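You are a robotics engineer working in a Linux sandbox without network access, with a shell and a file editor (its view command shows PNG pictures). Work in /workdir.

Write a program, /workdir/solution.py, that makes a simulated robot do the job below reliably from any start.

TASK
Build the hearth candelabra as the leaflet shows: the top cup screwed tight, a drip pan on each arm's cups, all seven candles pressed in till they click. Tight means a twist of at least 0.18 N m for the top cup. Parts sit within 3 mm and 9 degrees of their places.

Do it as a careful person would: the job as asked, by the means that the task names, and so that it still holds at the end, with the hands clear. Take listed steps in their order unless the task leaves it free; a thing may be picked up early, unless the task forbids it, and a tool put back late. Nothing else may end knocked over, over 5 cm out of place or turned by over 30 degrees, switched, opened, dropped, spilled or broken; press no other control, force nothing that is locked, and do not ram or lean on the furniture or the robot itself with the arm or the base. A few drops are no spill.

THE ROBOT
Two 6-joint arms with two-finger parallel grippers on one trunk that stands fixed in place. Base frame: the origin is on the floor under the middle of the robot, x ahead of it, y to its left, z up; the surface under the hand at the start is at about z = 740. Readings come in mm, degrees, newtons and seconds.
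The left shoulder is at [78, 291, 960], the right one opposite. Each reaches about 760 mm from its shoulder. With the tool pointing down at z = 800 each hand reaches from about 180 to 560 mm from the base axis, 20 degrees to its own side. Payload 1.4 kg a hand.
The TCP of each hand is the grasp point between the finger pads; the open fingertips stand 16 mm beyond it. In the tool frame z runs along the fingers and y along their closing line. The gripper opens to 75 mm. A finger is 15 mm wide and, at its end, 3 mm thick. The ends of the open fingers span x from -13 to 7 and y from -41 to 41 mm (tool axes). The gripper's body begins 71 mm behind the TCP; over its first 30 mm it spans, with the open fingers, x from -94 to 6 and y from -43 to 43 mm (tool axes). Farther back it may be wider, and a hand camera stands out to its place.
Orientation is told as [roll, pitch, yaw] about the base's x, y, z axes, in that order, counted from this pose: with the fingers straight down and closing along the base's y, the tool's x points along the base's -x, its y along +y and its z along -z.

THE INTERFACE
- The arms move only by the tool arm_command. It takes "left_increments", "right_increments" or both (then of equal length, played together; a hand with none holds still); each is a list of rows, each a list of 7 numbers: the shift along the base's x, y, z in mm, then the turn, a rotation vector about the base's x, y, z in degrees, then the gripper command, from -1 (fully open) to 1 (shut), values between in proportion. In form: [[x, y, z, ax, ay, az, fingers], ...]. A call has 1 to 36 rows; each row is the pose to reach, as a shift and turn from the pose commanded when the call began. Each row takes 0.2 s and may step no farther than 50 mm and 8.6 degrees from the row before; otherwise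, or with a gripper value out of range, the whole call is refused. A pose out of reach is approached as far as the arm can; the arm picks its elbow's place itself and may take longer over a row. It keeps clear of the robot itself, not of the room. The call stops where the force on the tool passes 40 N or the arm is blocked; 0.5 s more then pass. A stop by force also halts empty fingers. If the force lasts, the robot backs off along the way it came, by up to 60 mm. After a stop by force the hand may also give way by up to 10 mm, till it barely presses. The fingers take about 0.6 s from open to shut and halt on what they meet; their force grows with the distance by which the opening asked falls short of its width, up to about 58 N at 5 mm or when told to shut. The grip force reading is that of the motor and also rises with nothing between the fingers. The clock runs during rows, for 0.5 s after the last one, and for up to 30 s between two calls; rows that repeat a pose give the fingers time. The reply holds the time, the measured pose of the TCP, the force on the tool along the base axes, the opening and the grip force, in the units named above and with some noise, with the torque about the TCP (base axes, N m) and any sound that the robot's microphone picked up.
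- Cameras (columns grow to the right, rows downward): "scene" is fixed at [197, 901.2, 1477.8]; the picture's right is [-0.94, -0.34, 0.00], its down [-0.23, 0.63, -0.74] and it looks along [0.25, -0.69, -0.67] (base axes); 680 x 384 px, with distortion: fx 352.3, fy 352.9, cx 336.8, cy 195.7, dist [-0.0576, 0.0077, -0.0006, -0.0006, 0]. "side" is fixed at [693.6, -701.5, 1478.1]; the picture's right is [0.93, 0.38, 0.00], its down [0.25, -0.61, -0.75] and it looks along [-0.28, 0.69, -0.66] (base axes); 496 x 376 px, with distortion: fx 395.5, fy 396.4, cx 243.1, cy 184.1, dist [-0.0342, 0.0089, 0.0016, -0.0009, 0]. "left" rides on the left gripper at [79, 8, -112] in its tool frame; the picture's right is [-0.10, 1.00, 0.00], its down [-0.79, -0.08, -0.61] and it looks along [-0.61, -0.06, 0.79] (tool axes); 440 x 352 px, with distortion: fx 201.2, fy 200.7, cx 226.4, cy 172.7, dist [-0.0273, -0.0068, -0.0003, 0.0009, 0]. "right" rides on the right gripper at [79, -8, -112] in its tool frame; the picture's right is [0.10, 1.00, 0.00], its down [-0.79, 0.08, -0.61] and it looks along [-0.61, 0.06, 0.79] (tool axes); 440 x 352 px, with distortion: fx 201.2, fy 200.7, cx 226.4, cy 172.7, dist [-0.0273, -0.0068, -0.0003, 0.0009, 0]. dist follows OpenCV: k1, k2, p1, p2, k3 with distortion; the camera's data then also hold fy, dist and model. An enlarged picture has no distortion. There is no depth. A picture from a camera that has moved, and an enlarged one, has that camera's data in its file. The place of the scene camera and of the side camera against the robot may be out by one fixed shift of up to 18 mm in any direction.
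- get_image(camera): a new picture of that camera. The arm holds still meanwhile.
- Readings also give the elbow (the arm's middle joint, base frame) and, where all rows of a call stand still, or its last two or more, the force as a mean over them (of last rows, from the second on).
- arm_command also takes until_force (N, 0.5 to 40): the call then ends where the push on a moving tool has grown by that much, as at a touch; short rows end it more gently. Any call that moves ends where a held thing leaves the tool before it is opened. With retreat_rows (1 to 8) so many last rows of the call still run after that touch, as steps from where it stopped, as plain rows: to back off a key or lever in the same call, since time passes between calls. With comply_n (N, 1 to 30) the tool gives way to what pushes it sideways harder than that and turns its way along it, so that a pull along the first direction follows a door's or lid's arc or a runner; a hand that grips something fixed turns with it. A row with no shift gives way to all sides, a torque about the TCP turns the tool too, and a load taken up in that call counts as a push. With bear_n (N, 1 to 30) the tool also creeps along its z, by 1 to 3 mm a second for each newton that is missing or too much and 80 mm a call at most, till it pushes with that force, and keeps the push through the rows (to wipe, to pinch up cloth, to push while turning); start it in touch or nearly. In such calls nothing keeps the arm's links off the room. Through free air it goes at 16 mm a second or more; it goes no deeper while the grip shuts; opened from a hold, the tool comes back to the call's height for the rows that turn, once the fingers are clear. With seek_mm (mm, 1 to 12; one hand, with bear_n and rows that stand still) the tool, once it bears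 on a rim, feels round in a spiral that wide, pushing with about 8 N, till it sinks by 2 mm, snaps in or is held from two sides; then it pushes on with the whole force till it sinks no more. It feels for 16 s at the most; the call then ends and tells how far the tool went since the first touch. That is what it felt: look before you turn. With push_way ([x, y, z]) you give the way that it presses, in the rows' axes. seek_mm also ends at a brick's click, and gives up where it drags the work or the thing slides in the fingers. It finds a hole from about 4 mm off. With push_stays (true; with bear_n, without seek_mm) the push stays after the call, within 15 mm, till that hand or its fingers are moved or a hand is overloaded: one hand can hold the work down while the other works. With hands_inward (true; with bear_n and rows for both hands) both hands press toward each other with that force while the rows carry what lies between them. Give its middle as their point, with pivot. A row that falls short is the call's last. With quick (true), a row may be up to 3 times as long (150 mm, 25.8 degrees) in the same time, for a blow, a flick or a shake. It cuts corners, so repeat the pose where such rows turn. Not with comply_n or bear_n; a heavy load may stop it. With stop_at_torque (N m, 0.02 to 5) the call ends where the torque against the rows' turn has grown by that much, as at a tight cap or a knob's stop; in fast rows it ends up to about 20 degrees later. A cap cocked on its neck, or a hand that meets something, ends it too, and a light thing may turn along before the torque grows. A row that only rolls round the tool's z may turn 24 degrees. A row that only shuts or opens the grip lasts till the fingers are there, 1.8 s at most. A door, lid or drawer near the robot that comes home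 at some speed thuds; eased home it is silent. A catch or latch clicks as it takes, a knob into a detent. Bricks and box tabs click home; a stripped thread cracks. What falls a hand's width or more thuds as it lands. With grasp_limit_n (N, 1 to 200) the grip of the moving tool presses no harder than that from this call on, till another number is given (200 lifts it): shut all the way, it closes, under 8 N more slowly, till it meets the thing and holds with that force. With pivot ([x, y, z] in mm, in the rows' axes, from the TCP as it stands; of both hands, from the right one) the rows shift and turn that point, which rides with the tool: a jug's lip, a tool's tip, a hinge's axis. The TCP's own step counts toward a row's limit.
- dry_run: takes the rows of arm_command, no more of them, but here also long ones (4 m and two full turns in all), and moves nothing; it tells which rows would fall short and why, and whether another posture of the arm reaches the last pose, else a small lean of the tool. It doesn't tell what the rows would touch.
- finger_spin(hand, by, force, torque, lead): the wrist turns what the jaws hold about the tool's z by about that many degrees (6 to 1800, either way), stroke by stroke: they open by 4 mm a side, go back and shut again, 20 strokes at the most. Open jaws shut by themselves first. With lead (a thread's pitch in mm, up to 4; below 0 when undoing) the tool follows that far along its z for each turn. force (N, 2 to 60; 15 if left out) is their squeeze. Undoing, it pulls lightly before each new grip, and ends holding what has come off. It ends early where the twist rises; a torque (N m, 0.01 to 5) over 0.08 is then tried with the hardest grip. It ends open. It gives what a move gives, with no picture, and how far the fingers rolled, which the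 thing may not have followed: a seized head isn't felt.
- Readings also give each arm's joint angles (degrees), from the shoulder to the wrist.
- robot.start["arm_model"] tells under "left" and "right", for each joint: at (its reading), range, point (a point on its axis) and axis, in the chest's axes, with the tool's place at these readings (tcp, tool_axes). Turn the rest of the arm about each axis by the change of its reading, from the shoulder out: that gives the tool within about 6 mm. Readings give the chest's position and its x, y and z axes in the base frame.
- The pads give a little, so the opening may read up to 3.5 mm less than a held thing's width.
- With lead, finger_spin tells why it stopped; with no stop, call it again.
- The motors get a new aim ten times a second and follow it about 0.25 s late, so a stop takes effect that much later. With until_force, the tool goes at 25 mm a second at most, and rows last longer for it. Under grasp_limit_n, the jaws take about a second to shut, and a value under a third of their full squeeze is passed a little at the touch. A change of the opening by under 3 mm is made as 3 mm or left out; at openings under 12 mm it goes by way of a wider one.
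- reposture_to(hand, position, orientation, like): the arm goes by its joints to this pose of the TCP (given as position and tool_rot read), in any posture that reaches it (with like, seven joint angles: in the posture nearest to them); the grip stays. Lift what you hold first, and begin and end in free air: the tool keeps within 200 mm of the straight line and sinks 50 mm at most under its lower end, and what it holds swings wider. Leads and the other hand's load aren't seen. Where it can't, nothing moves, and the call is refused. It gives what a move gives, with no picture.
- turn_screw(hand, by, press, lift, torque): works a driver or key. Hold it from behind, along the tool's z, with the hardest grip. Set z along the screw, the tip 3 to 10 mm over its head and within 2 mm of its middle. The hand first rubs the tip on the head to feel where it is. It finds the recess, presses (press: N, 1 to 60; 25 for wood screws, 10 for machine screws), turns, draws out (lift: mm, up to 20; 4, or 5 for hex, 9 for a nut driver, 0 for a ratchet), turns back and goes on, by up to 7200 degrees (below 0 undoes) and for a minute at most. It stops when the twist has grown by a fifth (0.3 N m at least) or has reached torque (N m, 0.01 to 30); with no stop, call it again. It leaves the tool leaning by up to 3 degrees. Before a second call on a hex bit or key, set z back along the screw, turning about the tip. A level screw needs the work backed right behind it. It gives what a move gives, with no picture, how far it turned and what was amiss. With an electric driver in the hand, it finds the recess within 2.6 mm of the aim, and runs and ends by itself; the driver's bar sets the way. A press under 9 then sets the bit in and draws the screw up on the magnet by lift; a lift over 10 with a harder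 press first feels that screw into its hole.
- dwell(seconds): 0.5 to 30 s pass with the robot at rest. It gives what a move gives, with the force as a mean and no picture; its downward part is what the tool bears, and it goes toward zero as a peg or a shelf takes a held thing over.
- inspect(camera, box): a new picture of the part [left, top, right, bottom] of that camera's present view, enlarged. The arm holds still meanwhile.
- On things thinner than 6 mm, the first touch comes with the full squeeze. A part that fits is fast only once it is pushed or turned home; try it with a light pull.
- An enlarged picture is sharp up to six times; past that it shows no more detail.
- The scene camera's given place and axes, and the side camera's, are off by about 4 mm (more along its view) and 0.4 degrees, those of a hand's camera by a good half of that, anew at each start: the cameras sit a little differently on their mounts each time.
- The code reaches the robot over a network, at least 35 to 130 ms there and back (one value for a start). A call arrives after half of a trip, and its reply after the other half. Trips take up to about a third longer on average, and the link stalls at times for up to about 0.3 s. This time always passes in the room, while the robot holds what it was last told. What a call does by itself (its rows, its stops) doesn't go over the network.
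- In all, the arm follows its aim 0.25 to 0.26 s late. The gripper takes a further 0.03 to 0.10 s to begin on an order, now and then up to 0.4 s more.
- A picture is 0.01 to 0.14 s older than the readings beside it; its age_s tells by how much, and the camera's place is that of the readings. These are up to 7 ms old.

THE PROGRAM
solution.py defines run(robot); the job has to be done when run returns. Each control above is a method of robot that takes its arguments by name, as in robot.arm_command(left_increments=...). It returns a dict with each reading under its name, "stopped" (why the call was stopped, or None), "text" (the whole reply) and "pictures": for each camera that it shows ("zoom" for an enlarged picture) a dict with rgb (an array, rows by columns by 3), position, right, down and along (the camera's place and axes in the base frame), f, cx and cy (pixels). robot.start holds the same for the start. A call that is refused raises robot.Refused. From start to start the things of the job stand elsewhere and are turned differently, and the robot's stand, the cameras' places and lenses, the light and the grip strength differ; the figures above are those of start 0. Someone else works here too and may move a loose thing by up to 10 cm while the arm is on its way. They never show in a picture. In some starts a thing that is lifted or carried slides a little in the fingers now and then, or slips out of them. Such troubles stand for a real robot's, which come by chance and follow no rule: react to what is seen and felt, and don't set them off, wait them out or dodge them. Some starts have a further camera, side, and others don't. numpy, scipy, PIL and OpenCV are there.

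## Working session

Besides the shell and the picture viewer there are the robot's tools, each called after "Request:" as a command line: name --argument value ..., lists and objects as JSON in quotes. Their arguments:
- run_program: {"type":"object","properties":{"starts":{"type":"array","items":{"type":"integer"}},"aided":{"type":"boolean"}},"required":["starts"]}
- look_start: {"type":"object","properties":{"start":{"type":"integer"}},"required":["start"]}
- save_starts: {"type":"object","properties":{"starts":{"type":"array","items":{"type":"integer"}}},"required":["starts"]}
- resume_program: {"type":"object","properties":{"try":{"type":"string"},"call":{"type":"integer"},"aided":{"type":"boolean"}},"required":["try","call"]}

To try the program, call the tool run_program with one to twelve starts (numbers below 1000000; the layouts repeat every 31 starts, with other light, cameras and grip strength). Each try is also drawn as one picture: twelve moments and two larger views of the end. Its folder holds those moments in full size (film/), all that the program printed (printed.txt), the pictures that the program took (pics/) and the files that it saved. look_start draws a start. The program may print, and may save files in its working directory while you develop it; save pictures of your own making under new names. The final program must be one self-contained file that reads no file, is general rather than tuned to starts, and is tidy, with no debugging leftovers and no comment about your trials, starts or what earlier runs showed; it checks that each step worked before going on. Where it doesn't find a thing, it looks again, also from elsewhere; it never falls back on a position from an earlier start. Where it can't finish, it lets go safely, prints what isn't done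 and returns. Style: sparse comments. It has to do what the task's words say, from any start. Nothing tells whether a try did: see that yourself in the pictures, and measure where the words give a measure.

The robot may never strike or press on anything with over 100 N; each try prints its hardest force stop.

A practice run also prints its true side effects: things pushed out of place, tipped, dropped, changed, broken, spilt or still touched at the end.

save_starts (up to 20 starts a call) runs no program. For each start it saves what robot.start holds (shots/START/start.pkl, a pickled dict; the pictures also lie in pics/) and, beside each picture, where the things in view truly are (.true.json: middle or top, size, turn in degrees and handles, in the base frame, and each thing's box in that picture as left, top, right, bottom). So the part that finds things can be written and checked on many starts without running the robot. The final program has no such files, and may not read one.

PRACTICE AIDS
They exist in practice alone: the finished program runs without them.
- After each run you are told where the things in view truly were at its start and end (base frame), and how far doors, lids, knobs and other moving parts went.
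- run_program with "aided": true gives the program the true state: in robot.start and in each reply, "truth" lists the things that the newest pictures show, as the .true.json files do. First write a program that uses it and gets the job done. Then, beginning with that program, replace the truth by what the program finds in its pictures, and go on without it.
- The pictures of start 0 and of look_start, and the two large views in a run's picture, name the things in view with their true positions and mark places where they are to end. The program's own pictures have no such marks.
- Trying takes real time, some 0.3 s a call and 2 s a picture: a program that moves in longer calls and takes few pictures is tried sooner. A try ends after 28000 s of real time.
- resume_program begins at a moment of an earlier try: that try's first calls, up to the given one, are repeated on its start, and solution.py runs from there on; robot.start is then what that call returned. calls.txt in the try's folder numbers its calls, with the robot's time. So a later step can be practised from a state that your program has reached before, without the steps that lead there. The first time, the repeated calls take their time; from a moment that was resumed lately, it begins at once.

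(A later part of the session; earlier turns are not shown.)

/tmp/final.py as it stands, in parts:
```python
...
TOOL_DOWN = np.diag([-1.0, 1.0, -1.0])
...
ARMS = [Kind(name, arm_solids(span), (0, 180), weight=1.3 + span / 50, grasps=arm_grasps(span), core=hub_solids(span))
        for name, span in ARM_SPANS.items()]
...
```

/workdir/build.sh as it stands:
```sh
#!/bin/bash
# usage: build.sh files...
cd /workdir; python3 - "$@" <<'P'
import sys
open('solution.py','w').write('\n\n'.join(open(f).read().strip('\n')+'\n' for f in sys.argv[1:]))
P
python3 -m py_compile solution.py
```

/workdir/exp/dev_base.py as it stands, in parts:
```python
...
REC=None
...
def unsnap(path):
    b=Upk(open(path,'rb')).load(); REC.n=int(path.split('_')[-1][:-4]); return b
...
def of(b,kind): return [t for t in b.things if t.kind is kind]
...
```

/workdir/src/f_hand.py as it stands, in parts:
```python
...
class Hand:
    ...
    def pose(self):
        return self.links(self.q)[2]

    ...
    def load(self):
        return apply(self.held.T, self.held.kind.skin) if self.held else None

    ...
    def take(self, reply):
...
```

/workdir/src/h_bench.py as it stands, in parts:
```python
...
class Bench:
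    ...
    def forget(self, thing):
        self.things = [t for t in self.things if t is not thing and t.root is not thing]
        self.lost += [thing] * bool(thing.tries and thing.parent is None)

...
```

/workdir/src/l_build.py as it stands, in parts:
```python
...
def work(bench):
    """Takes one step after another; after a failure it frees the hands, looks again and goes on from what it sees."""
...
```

```bash
cd /workdir && cat src/i_scan.py src/j_handle.py && cat exp/dev_base.py
```

```text
# ---------------------------------------------------------------- finding things on the table

COLOURS = {"wood": [RACK, FULL_RACK], "brass": [FOOT, *ARMS, CUP, PAN, SLEEVE], "pale": [CANDLE]}
AREAS = {"wood": (3000, 40000), "brass": (200, 9000), "pale": (250, 5000)}
# From where to look: the bearing (outward) and distance from the shoulder, the height, the tool's turn and its lean.
OUTLOOKS = [(20, 340, 1050, 0, 15), (0, 340, 980, 40, 0), (-30, 300, 980, 75, -15), (-30, 260, 980, 30, 0),
            (-30, 460, 980, -40, 15), (30, 380, 1020, 40, 15), (-5, 440, 1000, 0, 15), (-45, 300, 980, 10, 0),
            (-25, 500, 1030, 0, 30), (15, 220, 980, 0, 0), (5, 460, 1010, -25, 25), (-20, 380, 1100, 0, 30)]


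def in_sight(hand, pic, kind, T):
    """The share of a thing that is in the picture and not behind the gripper."""
    points = apply(T, kind.skin)
    return np.mean(pic.sees(points) & ~hidden(points, pic.eye, gripper_solids(round(hand.width)), hand.pose))


def resting_poses(kind, tilt, pic, pixel):
    """A thing's poses, all round, with its most striking spot on a pixel."""
    period = 360 if tilt == 90 or kind in ARMS else 360 // len(kind.spins)
    for yaw in (0,) if kind.round and tilt != 90 else range(0, period, 10):
        T = resting(kind, pose((0, 0, 0), about("z", yaw) @ about("y", tilt)))
        spot = apply(T, kind.spot)
        yield shifted(T, pic.on_level(pixel, spot[2]) - spot)


def agreement(pic, mask, solids, T, blockers):
    """How well the patches of a mask and some solids cover each other."""
    model, shown = cover(pic, [(solids, T)]), mask.astype(np.uint8)
    cv2.drawContours(shown, cv2.findContours(shown, cv2.RETR_EXTERNAL, cv2.CHAIN_APPROX_SIMPLE)[0], -1, 1, -1)
    near = morph(model, cv2.MORPH_DILATE, min(8 * pic.scale(T[:3, 3]), 30)) & ~cover(pic, blockers)
    return (near & model & (shown > 0)).sum() / ((near & (model | (shown > 0))).sum() + 1)


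def best_match(bench, hand, pic, colour, choices):
    """The (kind, fit) that explains a picture best among choices of (kind, poses), or None."""
    blockers, masks = bench.blockers(hand, pic), colour_masks(pic, hand.table_tint)
    shape, rough = ~masks["table"], []
    occupied = morph(shape, cv2.MORPH_DILATE, 4).astype(np.float32)
    for kind, poses in choices:
        found = [(score * sample(occupied, pic.project(points[pic.sees(points)])[None]).mean() ** 2, T, kind)
                 for score, T in search(pic, kind.solids, poses, 60 if colour == "wood" else 15, blockers, 3)
                 for points in [apply(T, kind.skin)] if pic.sees(points).any()]
        rough += sorted(found, key=lambda item: -item[0])[:1]
    best, most, least = None, 0, 0.58 if colour == "wood" else 0.45
    for _, T, kind in sorted(rough, key=lambda item: -item[0])[:5]:
        spread = bench.belief.spread(hand.camera.errors(apply(T, kind.spot)))
        spread += np.diag(vec(4, 4, 0, 6 * (kind is PAN), 6 * (kind is PAN), 4) ** 2)
        fit = locate(pic, kind.solids, T, kind.spot, spread, blockers, kind.round, 10)
        agreed = [agreement(pic, shape, kind.solids, fit.T, blockers),
                  agreement(pic, shape if colour == "wood" else masks[colour], kind.patches, fit.T, blockers)]
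        say("    match", kind.name, round(T[2, 2]), _, fit.support, *agreed)
        if fit.support > least and min(agreed) > 0.7 and fit.support + sum(agreed) > most:
            best, most = (RACK if kind is FULL_RACK else kind, fit), fit.support + sum(agreed)
    return best


def identify(bench, hand, wide, pixel, colour):
    """Looks closely at a patch of colour, and adds the thing that it turns out to be."""
    pic = hand.zoom([wide.on_level(pixel, TABLE + 20)], 150 if colour == "wood" else 65)
    kinds = [kind for kind in COLOURS[colour] if kind is not ARMS[1]]
    match = pic and best_match(bench, hand, pic, colour, [(kind, list(resting_poses(kind, tilt, wide, pixel)))
                                                          for kind in kinds for tilt in kind.tilts])
    if match and match[0] in ARMS:
        cup = match[1].T @ pose(match[0].spot)
        choices = [(kind, cup @ spun((-4, -2, 0, 2, 4)) @ pose(-kind.spot)) for kind in ARMS]
        choices = [(kind, poses) for kind, poses in choices if in_sight(hand, wide, kind, poses[2]) > 0.85]
        pic = choices and hand.zoom(apply(choices[0][1][2], choices[0][0].skin), 15)
        match = pic and best_match(bench, hand, pic, colour, choices)
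    if not match or match[0] not in bench.missing() or in_sight(hand, wide, match[0], match[1].T) < 0.6:
        return
    kind, fit = match
    thing = bench.add(kind, resting(kind, fit.T), sigma=MOVED + ON_TABLE)
    terms = against(thing, hand.camera, apply(thing.pose, kind.spot))
    if not bench.believe(pic, terms, thing.pose, kind.spot, fit):
        # A pan may lie propped on something.
        bench.belief.doubt(thing, JOLTED * (kind is PAN), 1.0)
        if not bench.believe(pic, terms, thing.pose, kind.spot, fit):
            bench.forget(thing)
    if kind is RACK and thing in bench.things:
        count_candles(bench, hand, thing)
    say("  found", kind.name, thing in bench.things, thing.middle)


def count_candles(bench, hand, rack):
    eye = apply(inv(rack.pose), hand.camera.pose[:3, 3])
    for hole in sorted(RACK_HOLES, key=lambda hole: np.linalg.norm(hole - eye)):
        T = rack.pose @ pose(hole)
        if CANDLE in bench.missing() and all(apart(t.pose, T) > 15 for t in bench.things):
            candle = bench.add(CANDLE, T, rack, SEATED)
            if not bench.measure(hand, candle, least=0.55):
                bench.forget(candle)


def scan(bench, hand):
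    """Takes a wide picture, forgets the things that are gone from it and looks for those that are missing."""
    pic = hand.view()
    gripper = morph(cover(pic, bench.blockers(hand, pic)[:1]), cv2.MORPH_DILATE, 4)
    if hand.table_tint is None:
        x, y, _ = np.moveaxis(pic.on_level(np.dstack(np.indices(gripper.shape)[::-1]), TABLE), 2, 0)
        hand.table_tint = np.median(tints(pic)[~gripper & (np.abs(x - 450) < 150) & (np.abs(y) < 450)], 0)
    masks = colour_masks(pic, hand.table_tint)
    table = morph(masks["table"], cv2.MORPH_OPEN, 2) & ~gripper
    for thing in [t for t in bench.things if t.parent is None and in_sight(hand, pic, t.kind, t.pose) > 0.6]:
        if deviation(bench.belief.spread(against(thing, hand.camera, thing.middle))) > 3:
            bench.measure(hand, thing)
            pic.T = hand.camera.pose
        own = cover(pic, [(thing.kind.solids, thing.pose)]) & ~gripper
        bare = (own & table).sum() / (own.sum() + 1)
        if bare > 0.3 and not any(t.seat for t in bench.things if t.root is thing):
            if bare > 0.7 or not bench.measure(hand, thing, unsettled(thing)):
                bench.forget(thing)
            pic.T = hand.camera.pose
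    for rack in bench.of(RACK):
        if in_sight(hand, pic, RACK, raised(rack.pose, 70)) > 0.6:
            count_candles(bench, hand, rack)
    inside, cut = filled(pic, [b for b in blobs(table) if len(b) > 400][:1]), gripper.copy()
    cut[[0, -1]] = cut[:, [0, -1]] = True
    for colour, kinds in COLOURS.items():
        if colour == "pale" and (bench.table_edges is None or RACK in bench.missing()):
            break
        racked = [(CANDLE.solids, rack.pose @ pose(hole)) for rack in bench.of(RACK) for hole in RACK_HOLES]
        known = cover(pic, bench.blockers(hand, pic) + racked * (colour == "pale"))
        mask = morph(masks[colour], cv2.MORPH_CLOSE, 8 if colour == "wood" else 1)
        for blob in blobs(mask & ~morph(known, cv2.MORPH_DILATE, 3)):
            area = len(blob) / pic.scale(pic.on_level(blob.mean(0), TABLE)) ** 2
            if (set(kinds) & bench.missing() and AREAS[colour][0] < area < AREAS[colour][1]
                    and share(inside, blob) > 0.4 and share(cut, blob) < 0.01
                    and share(cover(pic, bench.blockers(hand, pic)[1:]), blob) < 0.5):
                say("  seed", colour, pic.on_level(blob.mean(0), TABLE + 15), area)
                identify(bench, hand, pic, blob.mean(0), colour)
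                pic.T = hand.camera.pose
    if deviation(bench.belief.spread(hand.camera.errors(pic.on_level(pic.centre, TABLE)))) < 12:
        return [(pic, table, masks["pale"] & ~gripper)]
    return []


def chart(bench, views):
    """Finds the table's edges, and puts up sloping walls where something pale, like the leaflet, stands at its back."""
    cells = np.dstack([*np.meshgrid(np.arange(100, 900, 10), np.arange(-900, 1000, 10)), np.full((190, 80), TABLE)])
    table, blocked = np.zeros((2, 190, 80), bool)
    for pic, table_pixels, pale in views:
        known = morph(cover(pic, [(t.kind.solids, t.pose) for t in bench.things]), cv2.MORPH_DILATE, 8)
        for grid, mask in ((table, table_pixels), (blocked, morph(pale & ~known, cv2.MORPH_OPEN, 2))):
            grid |= pic.sees(cells) & (sample(mask.astype(np.float32), pic.project(cells)) > 0.9)
    if not blobs(table):
        raise Trouble("the table isn't found")
    columns, rows = blobs(table)[0].T
    bench.table_edges = ConvexHull(cells[rows, columns, :2]).equations
    behind = cells[morph(blocked & ~table, cv2.MORPH_OPEN, 1) & (cells[..., 0] > 600)]
    for y in range(-600, 801, 50):
        strip = behind[np.abs(behind[:, 1] - y) <= 25, 0]
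        if len(strip):
            face = pose((strip.min(), y, TABLE), about("y", 20))
            bench.walls.append((face @ pose((150, 0, 0)), vec(150, 25, 260), 0.0))


def look_from(bench, hand, outlook):
    azimuth, radius, height, yaw, lean = outlook
    p = shoulder(hand.side) * [1, 1, 0] + radius * heading(azimuth * SIDE[hand.side]) + height * UP
    T = tool_pose(p, (azimuth + yaw) * SIDE[hand.side], lean)
    bench.park(bench.other(hand))
    if not bench.is_free(hand, T, 25):
        return []
    hand.opening = 75.0
    bench.travel(hand, T)
    return scan(bench, hand)


def look_back(bench, hand):
    """Scans the place where a hand has been at work."""
    T = raised(hand.pose, np.clip(TABLE + 170 - hand.pose[2, 3], 0, 90))
    with contextlib.suppress(Trouble):
        if bench.is_free(hand, T, 20):
            bench.travel(hand, T)
            hand.fingers(75)
    scan(bench, hand)


def survey(bench, hands):
    """Looks from one place after another as long as something is missing; the first time it also charts the table."""
    first, views = bench.table_edges is None, []
    for batch in (OUTLOOKS[:4], OUTLOOKS[4:8], OUTLOOKS[8:]):
        for hand, outlook in itertools.product(hands, batch):
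            if bench.missing() or first and outlook in OUTLOOKS[:4]:
                views += look_from(bench, hand, outlook)
    if first:
        chart(bench, views)


def viewpoints(bench, hand, thing):
    """Yields a hand as it stands, and then hands that are brought to other places from which a thing shows well."""
    yield hand
    skin, options = apply(thing.pose, thing.kind.skin), []
    for hand, yaw, lean in itertools.product(bench.hands, (0, -40, 40), (0, 20, 40, 60)):
        T = tool_pose(thing.middle, bearing(thing.middle - shoulder(hand.side)) + yaw, lean) @ pose((-30, 0, -130))
        if bench.is_free(hand, T, 25):
            eye = apply(T, hand.camera.T[:3, 3])
            behind = [hidden(skin, eye, t.kind.solids, t.pose) for t in bench.things if t is not thing]
            options.append((np.any(behind, 0).mean() + 0.1 * (hand is not bench.hands[0]), hand, T))
    for _, hand, T in sorted(options, key=lambda option: option[0])[:3]:
        bench.park(bench.other(hand))
        bench.travel(hand, T)
        yield hand
# ---------------------------------------------------------------- taking and putting down

def unsettled(thing):
    """The doubts to allow when a thing isn't quite where it is expected; a round one can't show the foot's turn."""
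    root = thing.root
    if root.kind is FOOT and thing.kind not in ARMS:
        return {root: SHIFTED * [1, 1, 0, 0, 0, 0]}
    return {root: JOLTED if root.kind.round else SHIFTED}


def approach(bench, hand, thing, T, rise, opening):
    """Brings a hand over the pose in which it is to take a thing, and looks closely at that from there."""
    thing.tries.append((hand, T[:3, :3]))
    bench.park(bench.other(hand))
    hand.opening = opening
    bench.travel(hand, raised(T, rise))
    bench.belief.doubt(thing.root, ON_TABLE * [0.2, 0.2, 0, 0, 0, 0.3], 1.0)
    if not bench.measure(hand, thing, unsettled(thing)):
        if thing.seat is None and not any(t.seat for t in bench.things if t.root is thing):
            bench.forget(thing)
        raise Trouble(f"the {thing.kind.name} isn't where it was")


def grip(bench, thing, plan):
    hand, width, name = plan.hand, plan.grasp.width, thing.kind.name
    hold, rise = inv(thing.pose @ plan.spin) @ plan.take, hover_over(thing, plan.take)
    approach(bench, hand, thing, plan.take, rise, width + plan.grasp.room)
    T = thing.pose @ plan.spin @ hold
    if apart(T, plan.take) > 12 or np.linalg.norm(twist_to(T, np.zeros(3), plan.take)[3:]) > 8:
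        raise Trouble(f"the {name} has moved")
    hand.reach(raised(T, rise - 8), 3)
    hand.reach(T, 2, 4)
    if hand.pose[2, 3] > T[2, 3] + 3:
        hand.slide(raised(T, -2), 2)
    hand.fingers(0, grasp_limit_n=200)
    if not width - 5 < hand.width < width + 3:
        hand.fingers(width + plan.grasp.room)
        raise Trouble(f"the {name} isn't in the fingers")
    thing.origin = None if thing.parent else thing.pose
    bench.attach(thing, thing.pose @ plan.spin, hand, IN_HAND)
    thing.T[1, 3] -= apply(thing.T, thing.kind.middle)[1]
    hand.held, hand.held_width, hand.heard = thing, width, ""


def pick(bench, thing, plan):
    grip(bench, thing, plan)
    thing.seat = None
    plan.hand.slide(raised(plan.hand.pose, 40), 5)
    bench.measure(plan.hand, thing, {thing: SLID})


def carry(bench, hand, target):
    """Takes the held thing to hover over the place that suits the hand best, and gives that place."""
    thing = hand.held
    merits = bench.puts(hand, target, inv(thing.T), hand.held_width, bench.space())
    if merits.max() == -np.inf:
        raise Trouble(f"the {thing.kind.name} can't be put down as it is held")
    place = target.places[merits.argmax()]
    bench.travel(hand, target.frame @ at_height(place, target.hover) @ inv(thing.T))
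    return place


def look_at_held(bench, hand):
    """Measures how the held thing sits now: it may have slid in the fingers, or swung between them."""
    thing = hand.held
    bench.belief.doubt(thing, IN_HAND / 3, 1.0)
    return bench.measure(hand, thing, {thing: SLID}, least=0.55) or bench.measure(hand, thing, {thing: SWUNG})


def let_go(bench, hand, T, parent=None, sigma=ON_TABLE):
    thing, hand.held = hand.held, None
    bench.attach(thing, T, parent, sigma)
    hand.send([hand.q] * 3)
    hand.fingers(hand.held_width + FINGER_ROOM)


def set_down(bench, hand, target):
    thing = hand.held
    place = carry(bench, hand, target)
    look_at_held(bench, hand)
    hand.reach(raised(place, 12) @ inv(thing.T), 2.5)
    down = raised(place, -1.5) @ inv(thing.T)
    down = raised(down, max(lacking(hand, down, hand.width) - 3, 0))
    hand.slide(down, 3)
    if apart(hand.pose, down) > 3:
        hand.settle(down, 3, 2)
    let_go(bench, hand, resting(thing.kind, thing.pose))
    leave(bench, hand, thing)


def leave(bench, hand, thing):
    hand.slide(raised(hand.pose, hover_over(thing, hand.pose)))
    if not bench.measure(hand, thing, unsettled(thing)):
        bench.forget(thing)
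        raise Trouble(f"the {thing.kind.name} isn't where it was put")


def move(bench, thing, target):
    plan = bench.plan(thing, target)
    if plan is None:
        raise Trouble(f"the {thing.kind.name} can't be moved")
    say("MOVE", thing.kind.name, thing.middle, "to", target.places[0, :3, 3], plan.hand.side, plan.merit, plan.grasp.cost)
    pick(bench, thing, plan)
    set_down(bench, plan.hand, target)
    thing.tries.clear()
import pickle, traceback, time, io, os
import warnings; warnings.simplefilter('ignore')
np.set_printoptions(precision=2, suppress=True, linewidth=170)
class Rec:
    """Logs calls."""
    def __init__(s, robot):
        s.r=robot; s.start=robot.start; s.Refused=robot.Refused; s.calls=[]; s.notes=[]; s.n=0; s.truth=robot.start.get('truth'); s.fits=[]; s.t=robot.start.get('t',0)
    def __getattr__(s, name):
        if name.startswith('__'): raise AttributeError(name)
        def call(**k):
            s.n+=1
            r=getattr(s.r,name)(**k)
            if r.get('truth'): s.truth=r['truth']
            s.t=r.get('t',s.t)
            s.calls.append((s.n,name,k,{a:({c:{x:y for x,y in p.items() if x!='rgb'} for c,p in b.items()} if a=='pictures' and b else b) for a,b in r.items()}))
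            if r.get('stopped'): say('STOP',name,r['stopped'])
            snd=[l for l in r.get('text','').split('\n') if 'sound' in l.lower() or 'heard' in l.lower()]
            if snd: say('SOUND',snd)
            return r
        return call
REC=None
def say(*a):
    REC.notes.append(f'[{REC.n} {REC.t:.0f}s] '+' '.join(('%.2f'%x if isinstance(x,float) else str(x)) for x in a))
_locate=locate
def locate(pic,solids,T,pivot,spread,blockers=(),is_round=False,reach=np.inf):
    f=_locate(pic,solids,T,pivot,spread,blockers,is_round,reach)
    name=next((k.name for k in globals().values() if isinstance(k,Kind) and k.solids is solids),None) or next((k.name+'*'*(k.core.solids is solids) for k in ARMS if k.solids is solids or k.core.solids is solids),'gripper')
    d=twist_to(T,pivot,f.T)
    if reach==np.inf: say('  fit',name,'sup %.2f n %d'%(f.support,f.count),'d',d.round(1),'sd',np.sqrt(spread.diagonal()).round(1))
    REC.fits.append(dict(n=REC.n,name=name,cam=pic.T.copy(),T0=T.copy(),T=f.T.copy(),support=f.support,pivot=pivot,spread=spread,blockers=[(next((k.name for k in KINDS_ALL if k.solids is s),None) or ('g',round(2*abs(s[1].corners[0,1]))),w.copy()) for s,w in blockers if s is not PLATE[0]]))
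    return f
KINDS_ALL=[k for k in list(globals().values()) if isinstance(k,Kind)]+ARMS
_upd=Belief.update
def upd(s,*a,**k):
    ok=_upd(s,*a,**k)
    if not ok: say('  GATED')
    return ok
Belief.update=upd
class Pk(pickle.Pickler):
    def persistent_id(s,o):
        if isinstance(o,Rec): return 'robot'
        if isinstance(o,Kind): return 'kind:'+o.name
        if isinstance(o,Seat): return 'seat:%d'%[x is o for x in SEATS].index(True)
        if isinstance(o,type) and o.__name__ in globals() and globals()[o.__name__] is o and o.__module__==Kind.__module__: return 'class:'+o.__name__
    def reducer_override(s,o):
        if type(o).__module__==Kind.__module__ and not isinstance(o,type) and hasattr(o,'__dict__') and not callable(o):
            return object.__new__,(type(o),),o.__dict__
        return NotImplemented
class Upk(pickle.Unpickler):
    def persistent_load(s,k):
        if k=='robot': return REC
        if k.startswith('seat:'): return SEATS[int(k[5:])]
        if k.startswith('kind:'): return next(x for x in KINDS_ALL if x.name==k[5:])
        return globals()[k[6:]]
def snap(b,tag=''):
    with open(f'snap_{REC.n}.pkl','wb') as f: Pk(f).dump(b)
    say('SNAP',REC.n,tag)
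def unsnap(path):
    b=Upk(open(path,'rb')).load(); REC.n=int(path.split('_')[-1][:-4]); return b
def from_truth(b,start):
    import json,glob
    seen={}
    for f in glob.glob(f'/workdir/shots/{start%31}/pics/*.true.json'):
        for t in json.load(open(f))['things']: seen[(t['name'],tuple(t['centre']))]=t
    K={'candelabra foot':FOOT,'brass sleeve':SLEEVE,'drip pan':PAN,'top cup':CUP,'long iron arm':ARMS[0],'medium iron arm':ARMS[1],'short iron arm':ARMS[2]}
    cs=[]
    for t in seen.values():
        x,y,z=t['centre']; R=about('z',t['yaw'])
        if t['name']=='top cup': R=R@about('y',90); b.add(CUP,pose(vec(x,y,TABLE+15.7)-R[:,2]*20.5,R))
        elif t['name'] in K: b.add(K[t['name']],pose((x,y,TABLE),R))
        elif t['name']=='dinner candle': cs.append((vec(x,y,TABLE),R))
    p,R=max(cs,key=lambda c:c[0][1]); rack=b.add(RACK,pose(p,R)@pose((78,26,0)))
    e=pickle.load(open('/workdir/tmp/edges.pkl','rb'))[start%31]; b.table_edges=np.array([[-1,0,e[0]+3],[0,-1,e[1]+10],[0,1,-e[2]+10]],float)
    for h in RACK_HOLES[:7]: b.add(CANDLE,rack.T@pose(h),rack,SEATED)
def of(b,kind): return [t for t in b.things if t.kind is kind]
def err(h,T): return twist_to(T,np.zeros(3),h.pose).round(1)
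def force(h): return np.array(h.reply[h.side+'_contact_force'])
def truth(name): return [(t['centre'],t['yaw'],t['tilt']) for t in REC.truth if t['name']==name] if isinstance(REC.truth,list) else [(t['centre'],t['yaw'],t['tilt']) for t in REC.truth['things'] if t['name']==name]
job=run
def main(robot): job(robot)
def run(robot):
    global REC
    REC=Rec(robot); t0=time.time()
    try: main(REC)
    except Exception: say(traceback.format_exc()[-900:]); print(REC.notes[-1][-500:])
    finally:
        open('notes.txt','w').write('\n'.join(REC.notes)+'\n'); pickle.dump((REC.calls,REC.fits),open('log.pkl','wb')); print('calls',REC.n,'real',int(time.time()-t0),'cpu',int(time.process_time()))

def at(b,kind,x,y): return min(of(b,kind),key=lambda t:np.hypot(t.middle[0]-x,t.middle[1]-y))
def shot(robot,name=None,P=None,span=110,cam='side',start=0):
    if P is None: robot.get_image(camera=cam)
    else:
        pic=Picture(pickle.load(open(f'/workdir/shots/{start}/start.pkl','rb'))['pictures'][cam]); u=pic.project(np.array(P,float)); s=span*pic.scale(np.array(P,float))
        robot.inspect(camera=cam,box=[float(v) for v in (u[0]-s,u[1]-s*.75,u[0]+s,u[1]+s*.75)])
    if name: say('TRUTH',name,truth(name))
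def traced(cls,*names):
    for name in names:
        def wrap_(f,name=name):
            def g(s,*a,**k):
                r=f(s,*a,**k)
                T=next((x for x in a if isinstance(x,np.ndarray) and x.shape==(4,4)),None); h=s if isinstance(s,Hand) else next((x for x in a if isinstance(x,Hand)),None)
                say('   ',name,h.side[0] if h else '',*([T[:3,3].round(0),'err',err(h,T),'F',force(h).round(0)] if T is not None and h else [x for x in a if isinstance(x,(int,float))]),*(['w',h.width] if name=='fingers' else []))
                return r
            return g
        setattr(cls,name,wrap_(getattr(cls,name)))
traced(Hand,"slide","settle","fingers","resync"); traced(Bench,'travel')
```

Request:
run_program --starts '[329,332]' --aided true

```text
start 329: the program ran to its end; ended at 1787 s after 872 calls; force stops 0; side effects: none; picture: runs/038_start329/film.png
truly, at the start (base frame, mm): candelabra foot middle [462.0, 41.0, 827.0], turned 119.0 degrees; brass sleeve middle [306.0, 145.0, 754.0], turned 102.0 degrees; long iron arm middle [458.0, 356.0, 760.0], turned 1.0 degrees; brass sleeve middle [627.0, 49.0, 754.0], turned -97.0 degrees; medium iron arm middle [366.0, 246.0, 760.0], turned -22.0 degrees; brass sleeve middle [332.0, -66.0, 754.0], turned -112.0 degrees; short iron arm middle [376.0, 532.0, 760.0], turned 147.0 degrees; drip pan middle [291.0, 69.0, 745.0], turned 11.0 degrees; drip pan middle [317.0, -153.0, 745.0], turned 104.0 degrees; drip pan middle [352.0, -359.0, 745.0], turned 82.0 degrees; drip pan middle [424.0, -193.0, 745.0], turned -94.0 degrees; drip pan middle [473.0, -464.0, 745.0], turned 138.0 degrees; drip pan middle [330.0, -534.0, 745.0], turned -129.0 degrees; top cup middle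 [598.0, 160.0, 756.0], turned 91.0 degrees; dinner candle middle [554.0, -142.0, 794.0], turned -111.0 degrees; dinner candle middle [536.0, -191.0, 794.0], turned -111.0 degrees
truly, at the end (base frame, mm): candelabra foot middle [353.0, 40.0, 827.0], turned 105.0 degrees; brass sleeve middle [352.0, 40.0, 790.0], turned 2.0 degrees; long iron arm middle [353.0, 39.0, 824.0], turned -75.0 degrees; brass sleeve middle [352.0, 40.0, 874.0], turned -115.0 degrees; medium iron arm middle [353.0, 40.0, 866.0], turned -15.0 degrees; brass sleeve middle [353.0, 40.0, 832.0], turned -116.0 degrees; short iron arm middle [353.0, 40.0, 908.0], turned -136.0 degrees; drip pan middle [318.0, 171.0, 825.0], turned 115.0 degrees; drip pan middle [453.0, 13.0, 867.0], turned 158.0 degrees; drip pan middle [300.0, -12.0, 909.0], turned 138.0 degrees; drip pan middle [407.0, 93.0, 909.0], turned -61.0 degrees; drip pan middle [388.0, -91.0, 825.0], turned -140.0 degrees; drip pan middle [252.0, 67.0, 867.0], turned 33.0 degrees; top cup middle [353.0, 40.0, 922.0], turned -75.0 degrees; dinner candle middle [299.0, -13.0, 954.0], turned -64.0 degrees; dinner candle middle [251.0, 67.0, 912.0], turned -40.0 degrees
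The candelabra is built.
calls 872 real 2052 cpu 79

start 332: the program ran to its end; ended at 1837 s after 919 calls; force stops 0; side effects: none; picture: runs/038_start332/film.png
truly, at the start (base frame, mm): candelabra foot middle [345.0, 197.0, 827.0], turned -90.0 degrees; brass sleeve middle [520.0, 137.0, 754.0], turned -156.0 degrees; long iron arm middle [446.0, 477.0, 760.0], turned 5.0 degrees; brass sleeve middle [483.0, 25.0, 754.0], turned -163.0 degrees; medium iron arm middle [448.0, 407.0, 760.0], turned 0.0 degrees; brass sleeve middle [338.0, 622.0, 754.0], turned -80.0 degrees; short iron arm middle [546.0, 604.0, 760.0], turned 11.0 degrees; drip pan middle [372.0, 45.0, 745.0], turned 16.0 degrees; drip pan middle [427.0, -298.0, 745.0], turned 40.0 degrees; drip pan middle [385.0, -63.0, 745.0], turned -119.0 degrees; drip pan middle [327.0, -147.0, 745.0], turned -18.0 degrees; drip pan middle [628.0, 56.0, 745.0], turned -165.0 degrees; drip pan middle [336.0, -333.0, 745.0], turned -31.0 degrees; top cup middle [633.0, 354.0, 756.0], turned -41.0 degrees; dinner candle middle [509.0, -36.0, 794.0], turned -93.0 degrees; dinner candle middle [506.0, -88.0, 794.0], turned -93.0 degrees
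truly, at the end (base frame, mm): candelabra foot middle [320.0, 40.0, 827.0], turned -121.0 degrees; brass sleeve middle [320.0, 41.0, 832.0], turned 169.0 degrees; long iron arm middle [319.0, 40.0, 824.0], turned -121.0 degrees; brass sleeve middle [320.0, 40.0, 874.0], turned 89.0 degrees; medium iron arm middle [320.0, 40.0, 866.0], turned -61.0 degrees; brass sleeve middle [319.0, 40.0, 790.0], turned 46.0 degrees; short iron arm middle [320.0, 41.0, 908.0], turned -1.0 degrees; drip pan middle [389.0, 156.0, 825.0], turned 50.0 degrees; drip pan middle [249.0, -76.0, 825.0], turned 53.0 degrees; drip pan middle [269.0, 133.0, 867.0], turned -98.0 degrees; drip pan middle [245.0, 43.0, 909.0], turned 28.0 degrees; drip pan middle [394.0, 39.0, 909.0], turned -178.0 degrees; drip pan middle [370.0, -51.0, 867.0], turned -67.0 degrees; top cup middle [320.0, 40.0, 922.0], turned 122.0 degrees; dinner candle middle [389.0, 156.0, 870.0], turned -49.0 degrees; dinner candle middle [370.0, -52.0, 912.0], turned -74.0 degrees
The candelabra is built.
calls 919 real 2094 cpu 81
```

```bash
cd /workdir && grep -E "TROUBLE|BUG|REFIT" runs/038_*/notes.txt | cut -c1-220; rm -rf tmp/src_038; cp -r src tmp/src_038
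```

```text
(no output)
```

View /workdir/runs/038_start329/film.png

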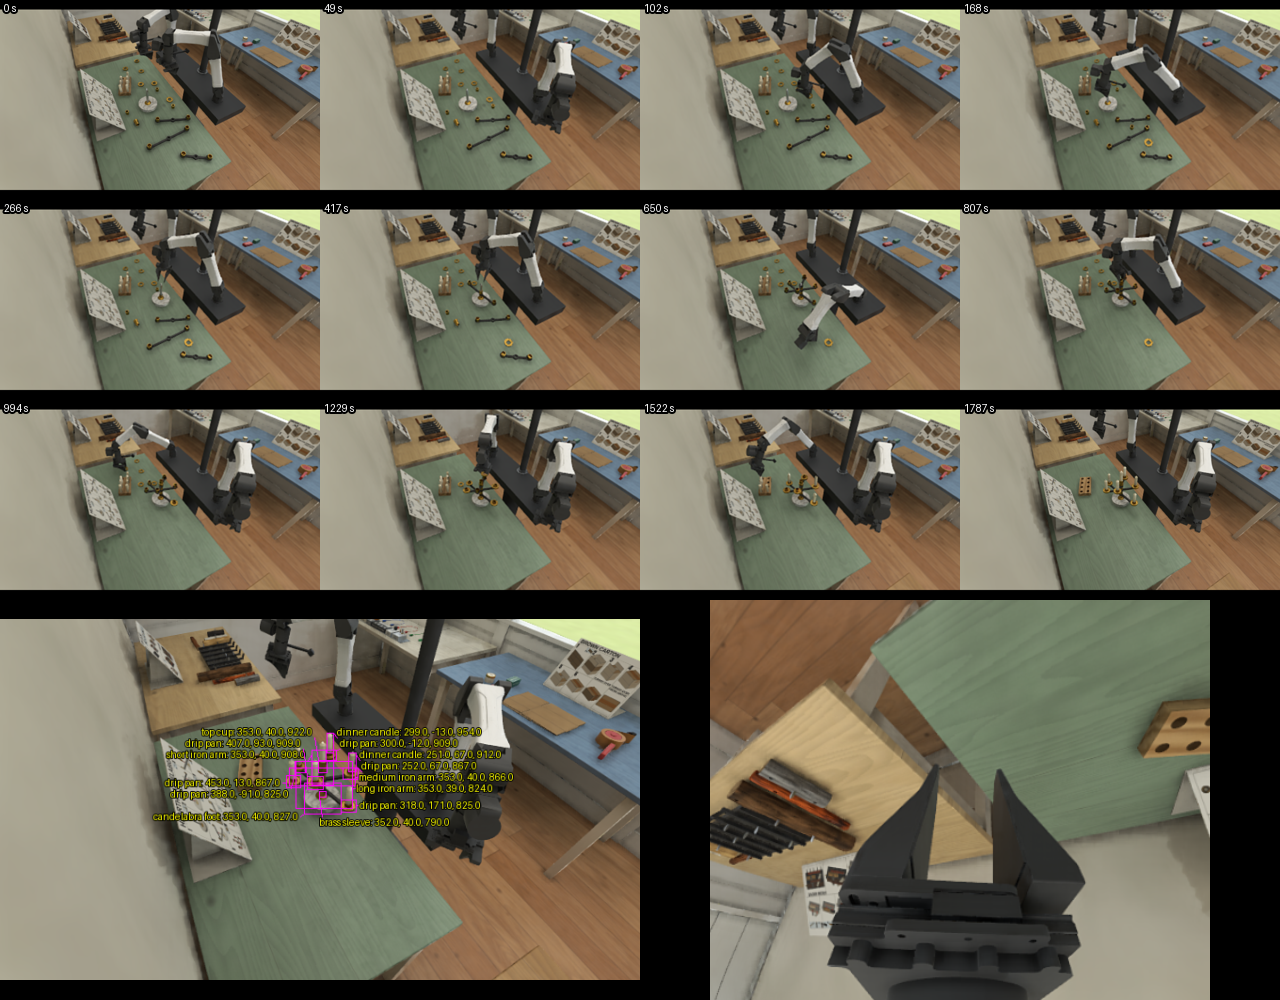

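```bash
cd /workdir && grep -nE "TROUBLE|SNAP|FIT|MOVE" runs/037_start332/notes.txt | head -30 | cut -c1-170; ls runs/037_start332 | head -40; cat tmp/nn.sh; tmp/nn.sh 037_start332 200 235 150
```

```text
184:[83 92s] MOVE drip pan [386.84 -64.56 745.03] to [ 380. -440.  740.] right -0.23 0.00
206:[106 153s] MOVE drip pan [375.35  43.49 745.  ] to [400. 320. 740.] left -0.22 0.00
228:[131 216s] MOVE foot [347.4  195.49 826.33] to [320.    40.   739.33] left -0.37 0.00
249:[155 275s] SNAP 155 
250:[155 275s] FIT sleeve 1 [340.8  622.08 754.  ] left -1.69 0.44
287:[186 349s] SNAP 186 
288:[186 349s] FIT long arm [448.09 475.83 760.  ] left -0.40 0.10
344:[236 450s] TROUBLE the long arm isn't on the candelabra 
491:[366 622s] TROUBLE no long arm can be brought to its place 
726:[499 810s] TROUBLE no long arm can be brought to its place 
959:[629 995s] TROUBLE no long arm can be brought to its place 
1193:[761 1183s] TROUBLE no long arm can be brought to its place 
1413:[889 1366s] TROUBLE no long arm can be brought to its place 
1648:[1022 1556s] TROUBLE no long arm can be brought to its place 
1867:[1149 1738s] TROUBLE no long arm can be brought to its place 
2101:[1281 1930s] TROUBLE no long arm can be brought to its place 
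2321:[1409 2112s] TROUBLE no long arm can be brought to its place 
2555:[1541 2302s] TROUBLE no long arm can be brought to its place 
2774:[1668 2485s] TROUBLE no long arm can be brought to its place 
calls.txt
film
film.png
log.pkl
notes.txt
pics
printed.txt
snap_155.pkl
snap_186.pkl
solution.py
#!/bin/bash
# nn.sh RUN from to
awk -F'[][ ]' -v a=$2 -v b=$3 '$2>=a && $2<=b' /workdir/runs/$1/notes.txt | grep -v resync | cut -c1-${4:-150}
[201 390s]     travel l [308.  15. 947.] err [ 0.9 -1.4 -1.8 -0.6  0.1  0.8] F [ 0.  1. -3.]
[202 392s]     slide l [335.  -2. 950.] err [ 0.5 -2.9  5.4 -1.1 -0.6  0.3] F [-1.  2. -4.]
[203 392s]   fit long arm* sup 0.75 n 362 d [ 0.  -0.  -0.  -0.   0.1  0. ] sd [0.4 0.6 0.8 1.  0.8 0.6]
[204 392s]   fit foot sup 0.82 n 472 d [ 1.2  1.9  1.   0.2 -0.2  0. ] sd [1.9 2.1 1.3 0.4 0.4 1. ]
[204 392s]   aim [ 26.2  -21.08  15.28  -1.92  -0.32   1.09] [0.45 0.48 0.78 0.39 0.38 0.61]
[205 395s]     slide l [308.  15. 947.] err [ 2.3 -2.3 -2.1 -0.1  0.1 -0.1] F [ 2. -3. -3.]
[206 399s]     settle l [308.  15. 939.] err [ 1.7 -2.2 -0.9 -0.6  0.   0.1] F [ 1. -1. -3.]
[207 399s]   fit long arm* sup 0.74 n 362 d [-0.  -0.  -0.1 -0.   0.1 -0.1] sd [0.4 0.6 0.8 1.  0.7 0.6]
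[208 399s]   fit foot sup 0.91 n 283 d [ 0.7  0.6  1.   0.1 -0.1 -0.1] sd [1.5 1.8 1.2 0.3 0.3 0.6]
[208 399s]   aim [ 1.21 -2.79 -1.83 -0.67  0.23  0.01] [0.33 0.36 0.74 0.38 0.37 0.64]
[209 403s]     settle l [308.  15. 939.] err [ 0.5 -0.8  1.5 -0.2 -0.2 -0. ] F [ 0. -2. -3.]
[210 403s]   fit long arm* sup 0.73 n 362 d [ 0. -0.  0. -0.  0. -0.] sd [0.4 0.6 0.8 1.  0.7 0.6]
[211 403s]   fit foot sup 0.91 n 288 d [-0.1  0.   0.3  0.1 -0.1 -0. ] sd [1.1 1.2 0.9 0.3 0.2 0.6]
[211 403s]   aim [ 0.69 -0.94  1.27 -0.28 -0.14 -0.02] [0.3  0.32 0.68 0.38 0.36 0.64]
[212 407s]     slide l [308.  15. 923.] err [ 0.1  0.7  1.9 -0.2 -0.1  0.1] F [ 1.  0. -5.]
[212 407s]   stage 164.00 [  0.56   0.25 165.83]
[213 410s]     slide l [308.  15. 902.] err [-0.5  2.2 15.3  1.  -1.5 -0.6] F [-1. -3.  4.]
[214 414s]     settle l [308.  15. 902.] err [-0.5  2.2 15.4  0.5 -1.7 -0.4] F [-2. -0.  2.]
[214 414s]   stage 143.00 [  2.14   0.97 159.12]
[215 417s]     slide l [308.  12. 922.] err [ 0.1  0.5 -3.3  0.1  0.7 -0.3] F [-0.  2. -5.]
[215 417s]   stage 164.00 [ -2.13   0.25 160.55]
[216 419s]     slide l [308.  12. 901.] err [ 2.   2.4  6.7  0.9 -0.9 -0.6] F [ 0. -2.  3.]
[217 423s]     settle l [308.  12. 901.] err [ 1.7  2.6  6.5  0.5 -1.  -0.7] F [-1.  1. -0.]
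[217 423s]   stage 143.00 [  0.92  -0.7  149.96]
[218 426s]     slide l [308.  12. 871.] err [ 0.7  2.4 33.   0.3 -2.2 -1.1] F [-3. -3. 13.]
[219 430s]     settle l [308.  12. 871.] err [ 0.5  2.5 32.  -0.  -2.3 -1.7] F [-4. -0. 10.]
[219 430s]   stage 113.00 [  0.36  -0.66 145.61]
[221 433s]     fingers l 28.00 w 27.70
[222 435s]     slide l [308.  14. 946.] err [  1.7  -1.9 -10.1   0.2   0.1   0. ] F [-0. -1. -1.]
[223 435s]   fit long arm sup 0.44 n 315 d [-2.3 -4.7  1.  -1.6  1.2  0.6] sd [1.8 2.1 1.3 1.3 1.2 2.1]
[224 435s]   fit long arm sup 0.48 n 309 d [-0.6  1.1 44.3 -2.6 -0.1  1.2] sd [ 2.3  2.5 15.1  3.3  3.2  4.5]
[226 441s]     travel l [321.  56. 956.] err [-1.4 -1.7 -4.4  0.   0.6 -0.2] F [ 0. -0. -1.]
[227 441s]   fit long arm sup 0.14 n 416 d [-1.   4.4 -2.3  0.5  0.5  1.8] sd [2.1 2.  1.4 1.2 1.3 2.1]
[228 441s]   fit long arm sup 0.20 n 418 d [26.1 -8.8 69.7 20.   1.  15.2] sd [ 2.6  2.5 15.1  3.2  3.3  4.5]
[230 445s]     travel l [317. 100. 942.] err [-1.7 -0.7 -0.9 -0.2  0.2  0.2] F [-0.  0.  0.]
[231 445s]   fit long arm sup 0.16 n 466 d [ 8.3 -1.8  4.   1.2 -0.1  1.4] sd [2.3 1.9 1.8 1.2 1.3 2.1]
[232 445s]   fit long arm sup 0.27 n 396 d [10.1 -5.5 62.6 15.3 -4.6 21.2] sd [ 2.7  2.4 15.1  3.2  3.3  4.5]
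[234 450s]     travel l [314. 137. 914.] err [-1.7 -0.6 -0.4 -0.1 -0.   0.1] F [ 0. -1.  0.]
[235 450s]   fit long arm sup 0.12 n 478 d [-10.6   0.1  -3.4  -0.3   1.3  -0.5] sd [2.4 1.8 1.9 1.2 1.3 2.1]
```

```bash
cd /workdir && grep -nE "TROUBLE|SNAP|FIT|MOVE" runs/037_start329/notes.txt | cut -c1-170 | sed -n 28,80p
```

```text
675:[543 1139s] TROUBLE the drip pan isn't where it was 
698:[564 1164s] MOVE drip pan [352.78 -91.11 745.  ] to [400. 260. 740.] left -0.44 0.11
703:[569 1176s] TROUBLE the drip pan isn't where it was 
729:[594 1207s] MOVE drip pan [353.03 -91.3  745.  ] to [400. 260. 740.] left -1.12 0.69
740:[606 1242s] TROUBLE there is no free way 
743:[608 1246s] TROUBLE there is no free way 
756:[625 1286s] FIT drip pan on the medium arm [399.97 279.37 745.  ] left -0.46 0.25
790:[653 1340s] SNAP 653 
791:[653 1340s] FIT drip pan on the short arm [ 350.29 -358.98  745.  ] right -0.25 0.03
819:[676 1386s] SNAP 676 
820:[676 1386s] FIT drip pan on the short arm [ 422.22 -192.43  744.99] right -0.92 0.69
846:[697 1428s] SNAP 697 
847:[697 1428s] FIT candle on the long arm [ 495.79 -287.31  793.92] right -1.02 0.69
879:[726 1484s] SNAP 726 
880:[726 1484s] FIT candle on the long arm [ 514.64 -240.64  793.97] right -0.30 0.00
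948:[789 1599s] SNAP 789 
949:[789 1599s] FIT candle on the medium arm [ 534.   -192.34  793.99] right -0.42 0.11
993:[829 1679s] SNAP 829 
994:[829 1679s] FIT candle on the medium arm [ 564.24 -259.19  793.98] right -0.95 0.69
1032:[863 1748s] SNAP 863 
1033:[863 1748s] FIT candle on the short arm [ 552.82 -143.96  794.07] right -0.65 0.25
1068:[895 1812s] SNAP 895 
1069:[895 1812s] FIT candle on the short arm [ 582.55 -209.96  793.99] right -1.64 1.36
1093:[916 1855s] TROUBLE the foot isn't where it was 
1108:[933 1881s] FIT candle on the short arm [ 379.74 -198.47  788.01] left -1.63 1.36
1147:[968 1953s] SNAP 968 
1148:[968 1953s] FIT candle in the top cup [ 601.54 -161.05  794.07] right -1.03 0.69
1188:[1004 2030s] SNAP 1004 
```

```bash
cd /workdir && cat src/f_hand.py; sed -n 215,228p runs/037_start332/calls.txt | cut -c1-200
```

```text
# ---------------------------------------------------------------- one arm with its gripper and camera

FRICTION = vec(0.42, 1.6, 1.45, 1.6, 1.25, 0.72)
SAG = vec(0, 0.25, 0.15, 0.1, 0, 0)
STIFFNESS = vec(1300, 1300, 1300, 175, 175, 175)
SHAKE = FRICTION * [1, 1, -1, 1, 1, 1]
BIAS_LIMIT = vec(0.25, 0.7, 0.7, 1.0, 1.0, 0.5)
PLAY = vec(0.15, 0.15, 0.15, 0.25, 0.25, 0.25)


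class Trouble(Exception):
    """A step did not go as it should."""


def reading(reply, side):
    R = Rotation.from_euler("xyz", reply[side + "_tool_rot"], degrees=True).as_matrix()
    return pose(reply[side + "_position"], R @ TOOL_DOWN)


def swings(first, last, count):
    return np.repeat(np.linspace(first, last, count) * (-1.0) ** np.arange(count), 2)


class Hand:
    """Poses are in the table's frame; `q` holds the joint angles as the motors read them."""

    def __init__(self, robot, belief, side):
        self.robot, self.belief, self.side = robot, belief, side
        self.offsets, self.play = Offsets(), Offsets()
        self.base, self.camera = Frame(pose(shoulder(side))), Frame(camera_mount(side), self)
        belief.doubt(self.offsets, vec(0.3, 1, 1, 3, 2, 3))
        belief.doubt(self.play, PLAY)
        belief.doubt(self.base, vec(8, 8, 8, 0.6, 0.6, 0.5))
        belief.doubt(self.camera, vec(2.5, 2.5, 2.5, 0.2, 0.2, 0.2))
        self.command = reading(robot.start, side)
        self.q = joints_for(side, self.command)
        self.width, self.opening = robot.start[side + "_gripper_width"], 75.0
        self.held, self.held_width = None, 0.0
        self.bias, self.reply, self.heard = np.zeros(6), robot.start, ""
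        self.lens, self.table_tint = robot.start["pictures"][side], None

    # -- geometry

    @property
    def stand(self):
        return self.base.T @ pose(-shoulder(self.side))

    def links(self, q):
        origins, axes, T = links(self.side, q + self.offsets.value + self.play.value)
        stand = self.stand
        return apply(stand, origins), axes @ stand[:3, :3].T, stand @ T

    def joints(self, T):
        return joints_for(self.side, inv(self.stand) @ T) - self.offsets.value - self.play.value

    @property
    def pose(self):
        return self.links(self.q)[2]

    @property
    def load(self):
        return apply(self.held.T, self.held.kind.skin) if self.held else None

    def spheres(self, q, width, load=None):
        """Spheres (x, y, z, radius) round the gripper, wrist and forearm, and round points held in the tool frame."""
        origins, axes, T = self.links(q)
        own = gripper_spheres(self.side, round(width))
        if load is not None:
            own = np.r_[own, np.c_[load, np.zeros(len(load))]]
        arm = np.r_[[(0, 0, 0, 0, 1, 0)] * 2, [(0, 0, 0, 1 - k, k, 0) for k in (0, 0.5, 1)],
                    [(0, 0, 1 - k, k, 0, 0) for k in np.arange(6) / 6]] @ origins
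        arm[..., :2, :] += axes[..., 4:5, :] * [[25], [55]]
        centres = np.concatenate([apply(T, own[:, :3]), arm], -2)
        radii = np.r_[own[:, 3], [38] * 2, [42] * 3, [45] * 6]
        return np.concatenate([centres, np.broadcast_to(radii[:, None], centres.shape[:-1] + (1,))], -1)

    def errors(self, point):
        joints = twists(*self.links(self.q)[:2], point)
        return [(self.offsets, joints), (self.play, joints)] + self.base.errors(point)

    # -- calls

    def call(self, control, **arguments):
        reply = getattr(self.robot, control)(**arguments)
        self.heard += str(reply.get("heard") or "")
        return reply

    def take(self, reply):
        self.reply, self.width = reply, reply[self.side + "_gripper_width"]
        q = joints_for(self.side, reading(reply, self.side))
        keep = np.exp(-np.abs(q - self.q) / 8 - np.minimum(np.abs(q - self.q), 0.3))
        self.play.value = self.play.value * keep
        self.belief.doubt(self.play, PLAY * np.sqrt(1 - keep ** 2), keep)
        self.q = q
        fell_short = "out of reach" in reply["text"]
        if reply["stopped"] or fell_short:
            self.command = reading(reply, self.side)
        if self.dropped:
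            raise Trouble(f"the {self.held.kind.name} slipped out of the fingers")
        if fell_short:
            self.resync()
            raise Trouble(f"the {self.side} arm is at the end of its reach")

    @property
    def dropped(self):
        return self.held is not None and self.width < self.held_width / 2

    def droop(self, q, weight):
        """How far the joints give to a downward load at the tool."""
        origins, axes, T = links(self.side, q)
        return -weight * np.cross(axes, T[..., None, :3, 3] - origins)[..., 2] / STIFFNESS

    def send(self, aims, push=0.0, **options):
        """Plays joint aims as rows, allowing for the load and a downward push; False where they stop at a torque."""
        weight = (self.held.kind.weight if self.held else 0.0) - push
        aims = np.clip([q - SAG - self.bias - self.droop(q, weight) for q in aims], *JOINT_RANGE.T)
        poses = list(links(self.side, aims)[2])
        while poses:
            rows, start, last = [], self.command, self.command
            while poses and len(rows) < 36 and (not rows or np.linalg.norm(rows[-1][3:6]) < 150):
                step = twist_to(last, np.zeros(3), poses[0])
                excess = max(np.linalg.norm(step[:3]) / 100, np.linalg.norm(step[3:]) / 20)
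                last = displaced(last, np.zeros(3), step / excess) if excess > 1 else poses.pop(0)
                rows.append([*map(float, twist_to(start, np.zeros(3), last)), 1 - self.opening / 37.5])
            reply = self.call("arm_command", **{self.side + "_increments": rows}, quick=True, **options)
            self.command = last
            self.take(reply)
            if reply["stopped"] and "stop_at_torque" in options:
                return False
            if reply["stopped"]:
                raise Trouble(f"the {self.side} arm was stopped: {reply['stopped']}")
        return True

    def resync(self):
        """Restates the commanded pose, which a row that fell short changes without notice."""
        angles = Rotation.from_matrix(self.command[:3, :3] @ TOOL_DOWN).as_euler("xyz", degrees=True)
        with contextlib.suppress(self.robot.Refused):
            self.take(self.call("reposture_to", hand=self.side, position=self.command[:3, 3].tolist(),
                                orientation=angles.tolist(), like=self.reply[self.side + "_joint angles"]))

    def follow(self, path, rest=2, **options):
        """Runs along joint positions, leading each joint by its friction."""
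        path = np.array([self.q, *path])
        lead = 0.82 * FRICTION * np.clip(np.diff(path, axis=0) / 0.02, -1, 1)
        aims = list(path[1:] + lead)
        return self.send(aims + [aims[-1]] * rest + [path[-1]], **options)

    def line(self, T, step=8.0):
        """Joint positions along the straight way to a pose, as far as the arm reaches."""
        start = self.pose
        shift, spin = T[:3, 3] - start[:3, 3], rotvec_of(T[:3, :3] @ start[:3, :3].T)
        count = int(max(np.linalg.norm(shift), 3 * np.linalg.norm(spin)) / step) + 1
        path = (self.joints(pose(start[:3, 3] + k * shift, turn(k * spin) @ start[:3, :3]))
                for k in np.arange(1, count + 1) / count)
        return list(itertools.takewhile(lambda q: joint_margin(q) > -0.5, path)) or [self.q]

    def slide(self, T, step=8.0, **options):
        return self.follow(self.line(T, step), **options)

    def settle(self, T, tolerance=1.0, tries=3, vigour=1.4):
        """Shakes the joints loose round a pose, ever less, so that friction leaves them close to it."""
        for _ in range(tries):
            q = self.joints(T)
            if joint_margin(q) < -0.5:
                raise Trouble("a pose is out of reach")
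            self.send([q + k * SHAKE for k in swings(vigour, 0.6, 8)] + [q])
            self.bias = np.clip(self.bias + 0.5 * (self.q - q), -BIAS_LIMIT, BIAS_LIMIT)
            if apart(self.pose, T) < tolerance:
                break

    def reach(self, T, tolerance, step=8.0):
        self.slide(T, step)
        if tolerance < apart(self.pose, T) < 22:
            self.settle(T, tolerance, 2)
        if apart(self.pose, T) > 15:
            raise Trouble("something is in the hand's way")

    def fingers(self, opening, **options):
        self.opening = float(np.clip(opening, 0, 75))
        rows = [[0, 0, 0, 0, 0, 0, 1 - self.opening / 37.5]] * 3
        self.take(self.call("arm_command", **{self.side + "_increments": rows}, **options))

    # -- pictures

    def view(self):
        return self.placed(self.call("get_image", camera=self.side)["pictures"][self.side])

    def zoom(self, points, margin):
        """An enlarged picture round some points, or None where they are out of view."""
        p = apply(inv(self.camera.pose), points)
        size = vec(*np.shape(self.lens["rgb"])[1::-1])
        uv = vec(self.lens["cx"], self.lens["cy"]) + self.lens["f"] * p[:, :2] / np.maximum(p[:, 2:], 1)
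        inside = (p[:, 2] > 20) & ((uv > 0) & (uv < size)).all(1)
        if inside.mean() < 0.3:
            return None
        p, uv = p[inside], uv[inside]
        middle, room = (uv.min(0) + uv.max(0)) / 2, np.ptp(uv, axis=0) + 2 * margin * self.lens["f"] / p[:, 2].mean()
        room = size * np.clip((room / size).max(), 1 / 6, 0.995)
        corner = np.clip(middle - room / 2, 0, size - room - 0.5)
        reply = self.call("inspect", camera=self.side, box=[float(v) for v in (*corner, *(corner + room))])
        return self.placed(reply["pictures"]["zoom"])

    def placed(self, data):
        pic = Picture(data)
        pic.T = self.camera.pose
        return pic
215 416.6 s arm_command
216 418.9 s arm_command
217 422.9 s arm_command
218 426.2 s arm_command
219 430.2 s arm_command
220 431.4 s arm_command
221 432.7 s arm_command
222 435.1 s arm_command
223 435.1 s inspect
224 435.3 s inspect
225 439.9 s arm_command
226 440.7 s reposture_to
227 440.8 s inspect
228 441.0 s inspect
```

```bash
cd /workdir && cat > exp/r332.py <<'E'
def main(robot):
    run='/workdir/runs/037_start332/'
    b=unsnap(run+'snap_186.pkl'); REC.n=226
    calls=pickle.load(open(run+'log.pkl','rb'))[0]; k=next(c for c in calls if c[0]==226)[2]
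    h=b.hands[0] if b.hands[0].side=='left' else b.hands[1]
    h.command=pose(k['position'],Rotation.from_euler('xyz',k['orientation'],degrees=True).as_matrix()@TOOL_DOWN); h.opening=28.0; h.take(robot.start)
    b.forget(of(b,ARMS[0])[0])
    globals()['MOST_STEPS']=3
    work(b)
E
./build.sh src/*.py exp/dev_base.py exp/r332.py
```

```text
(no output)
```

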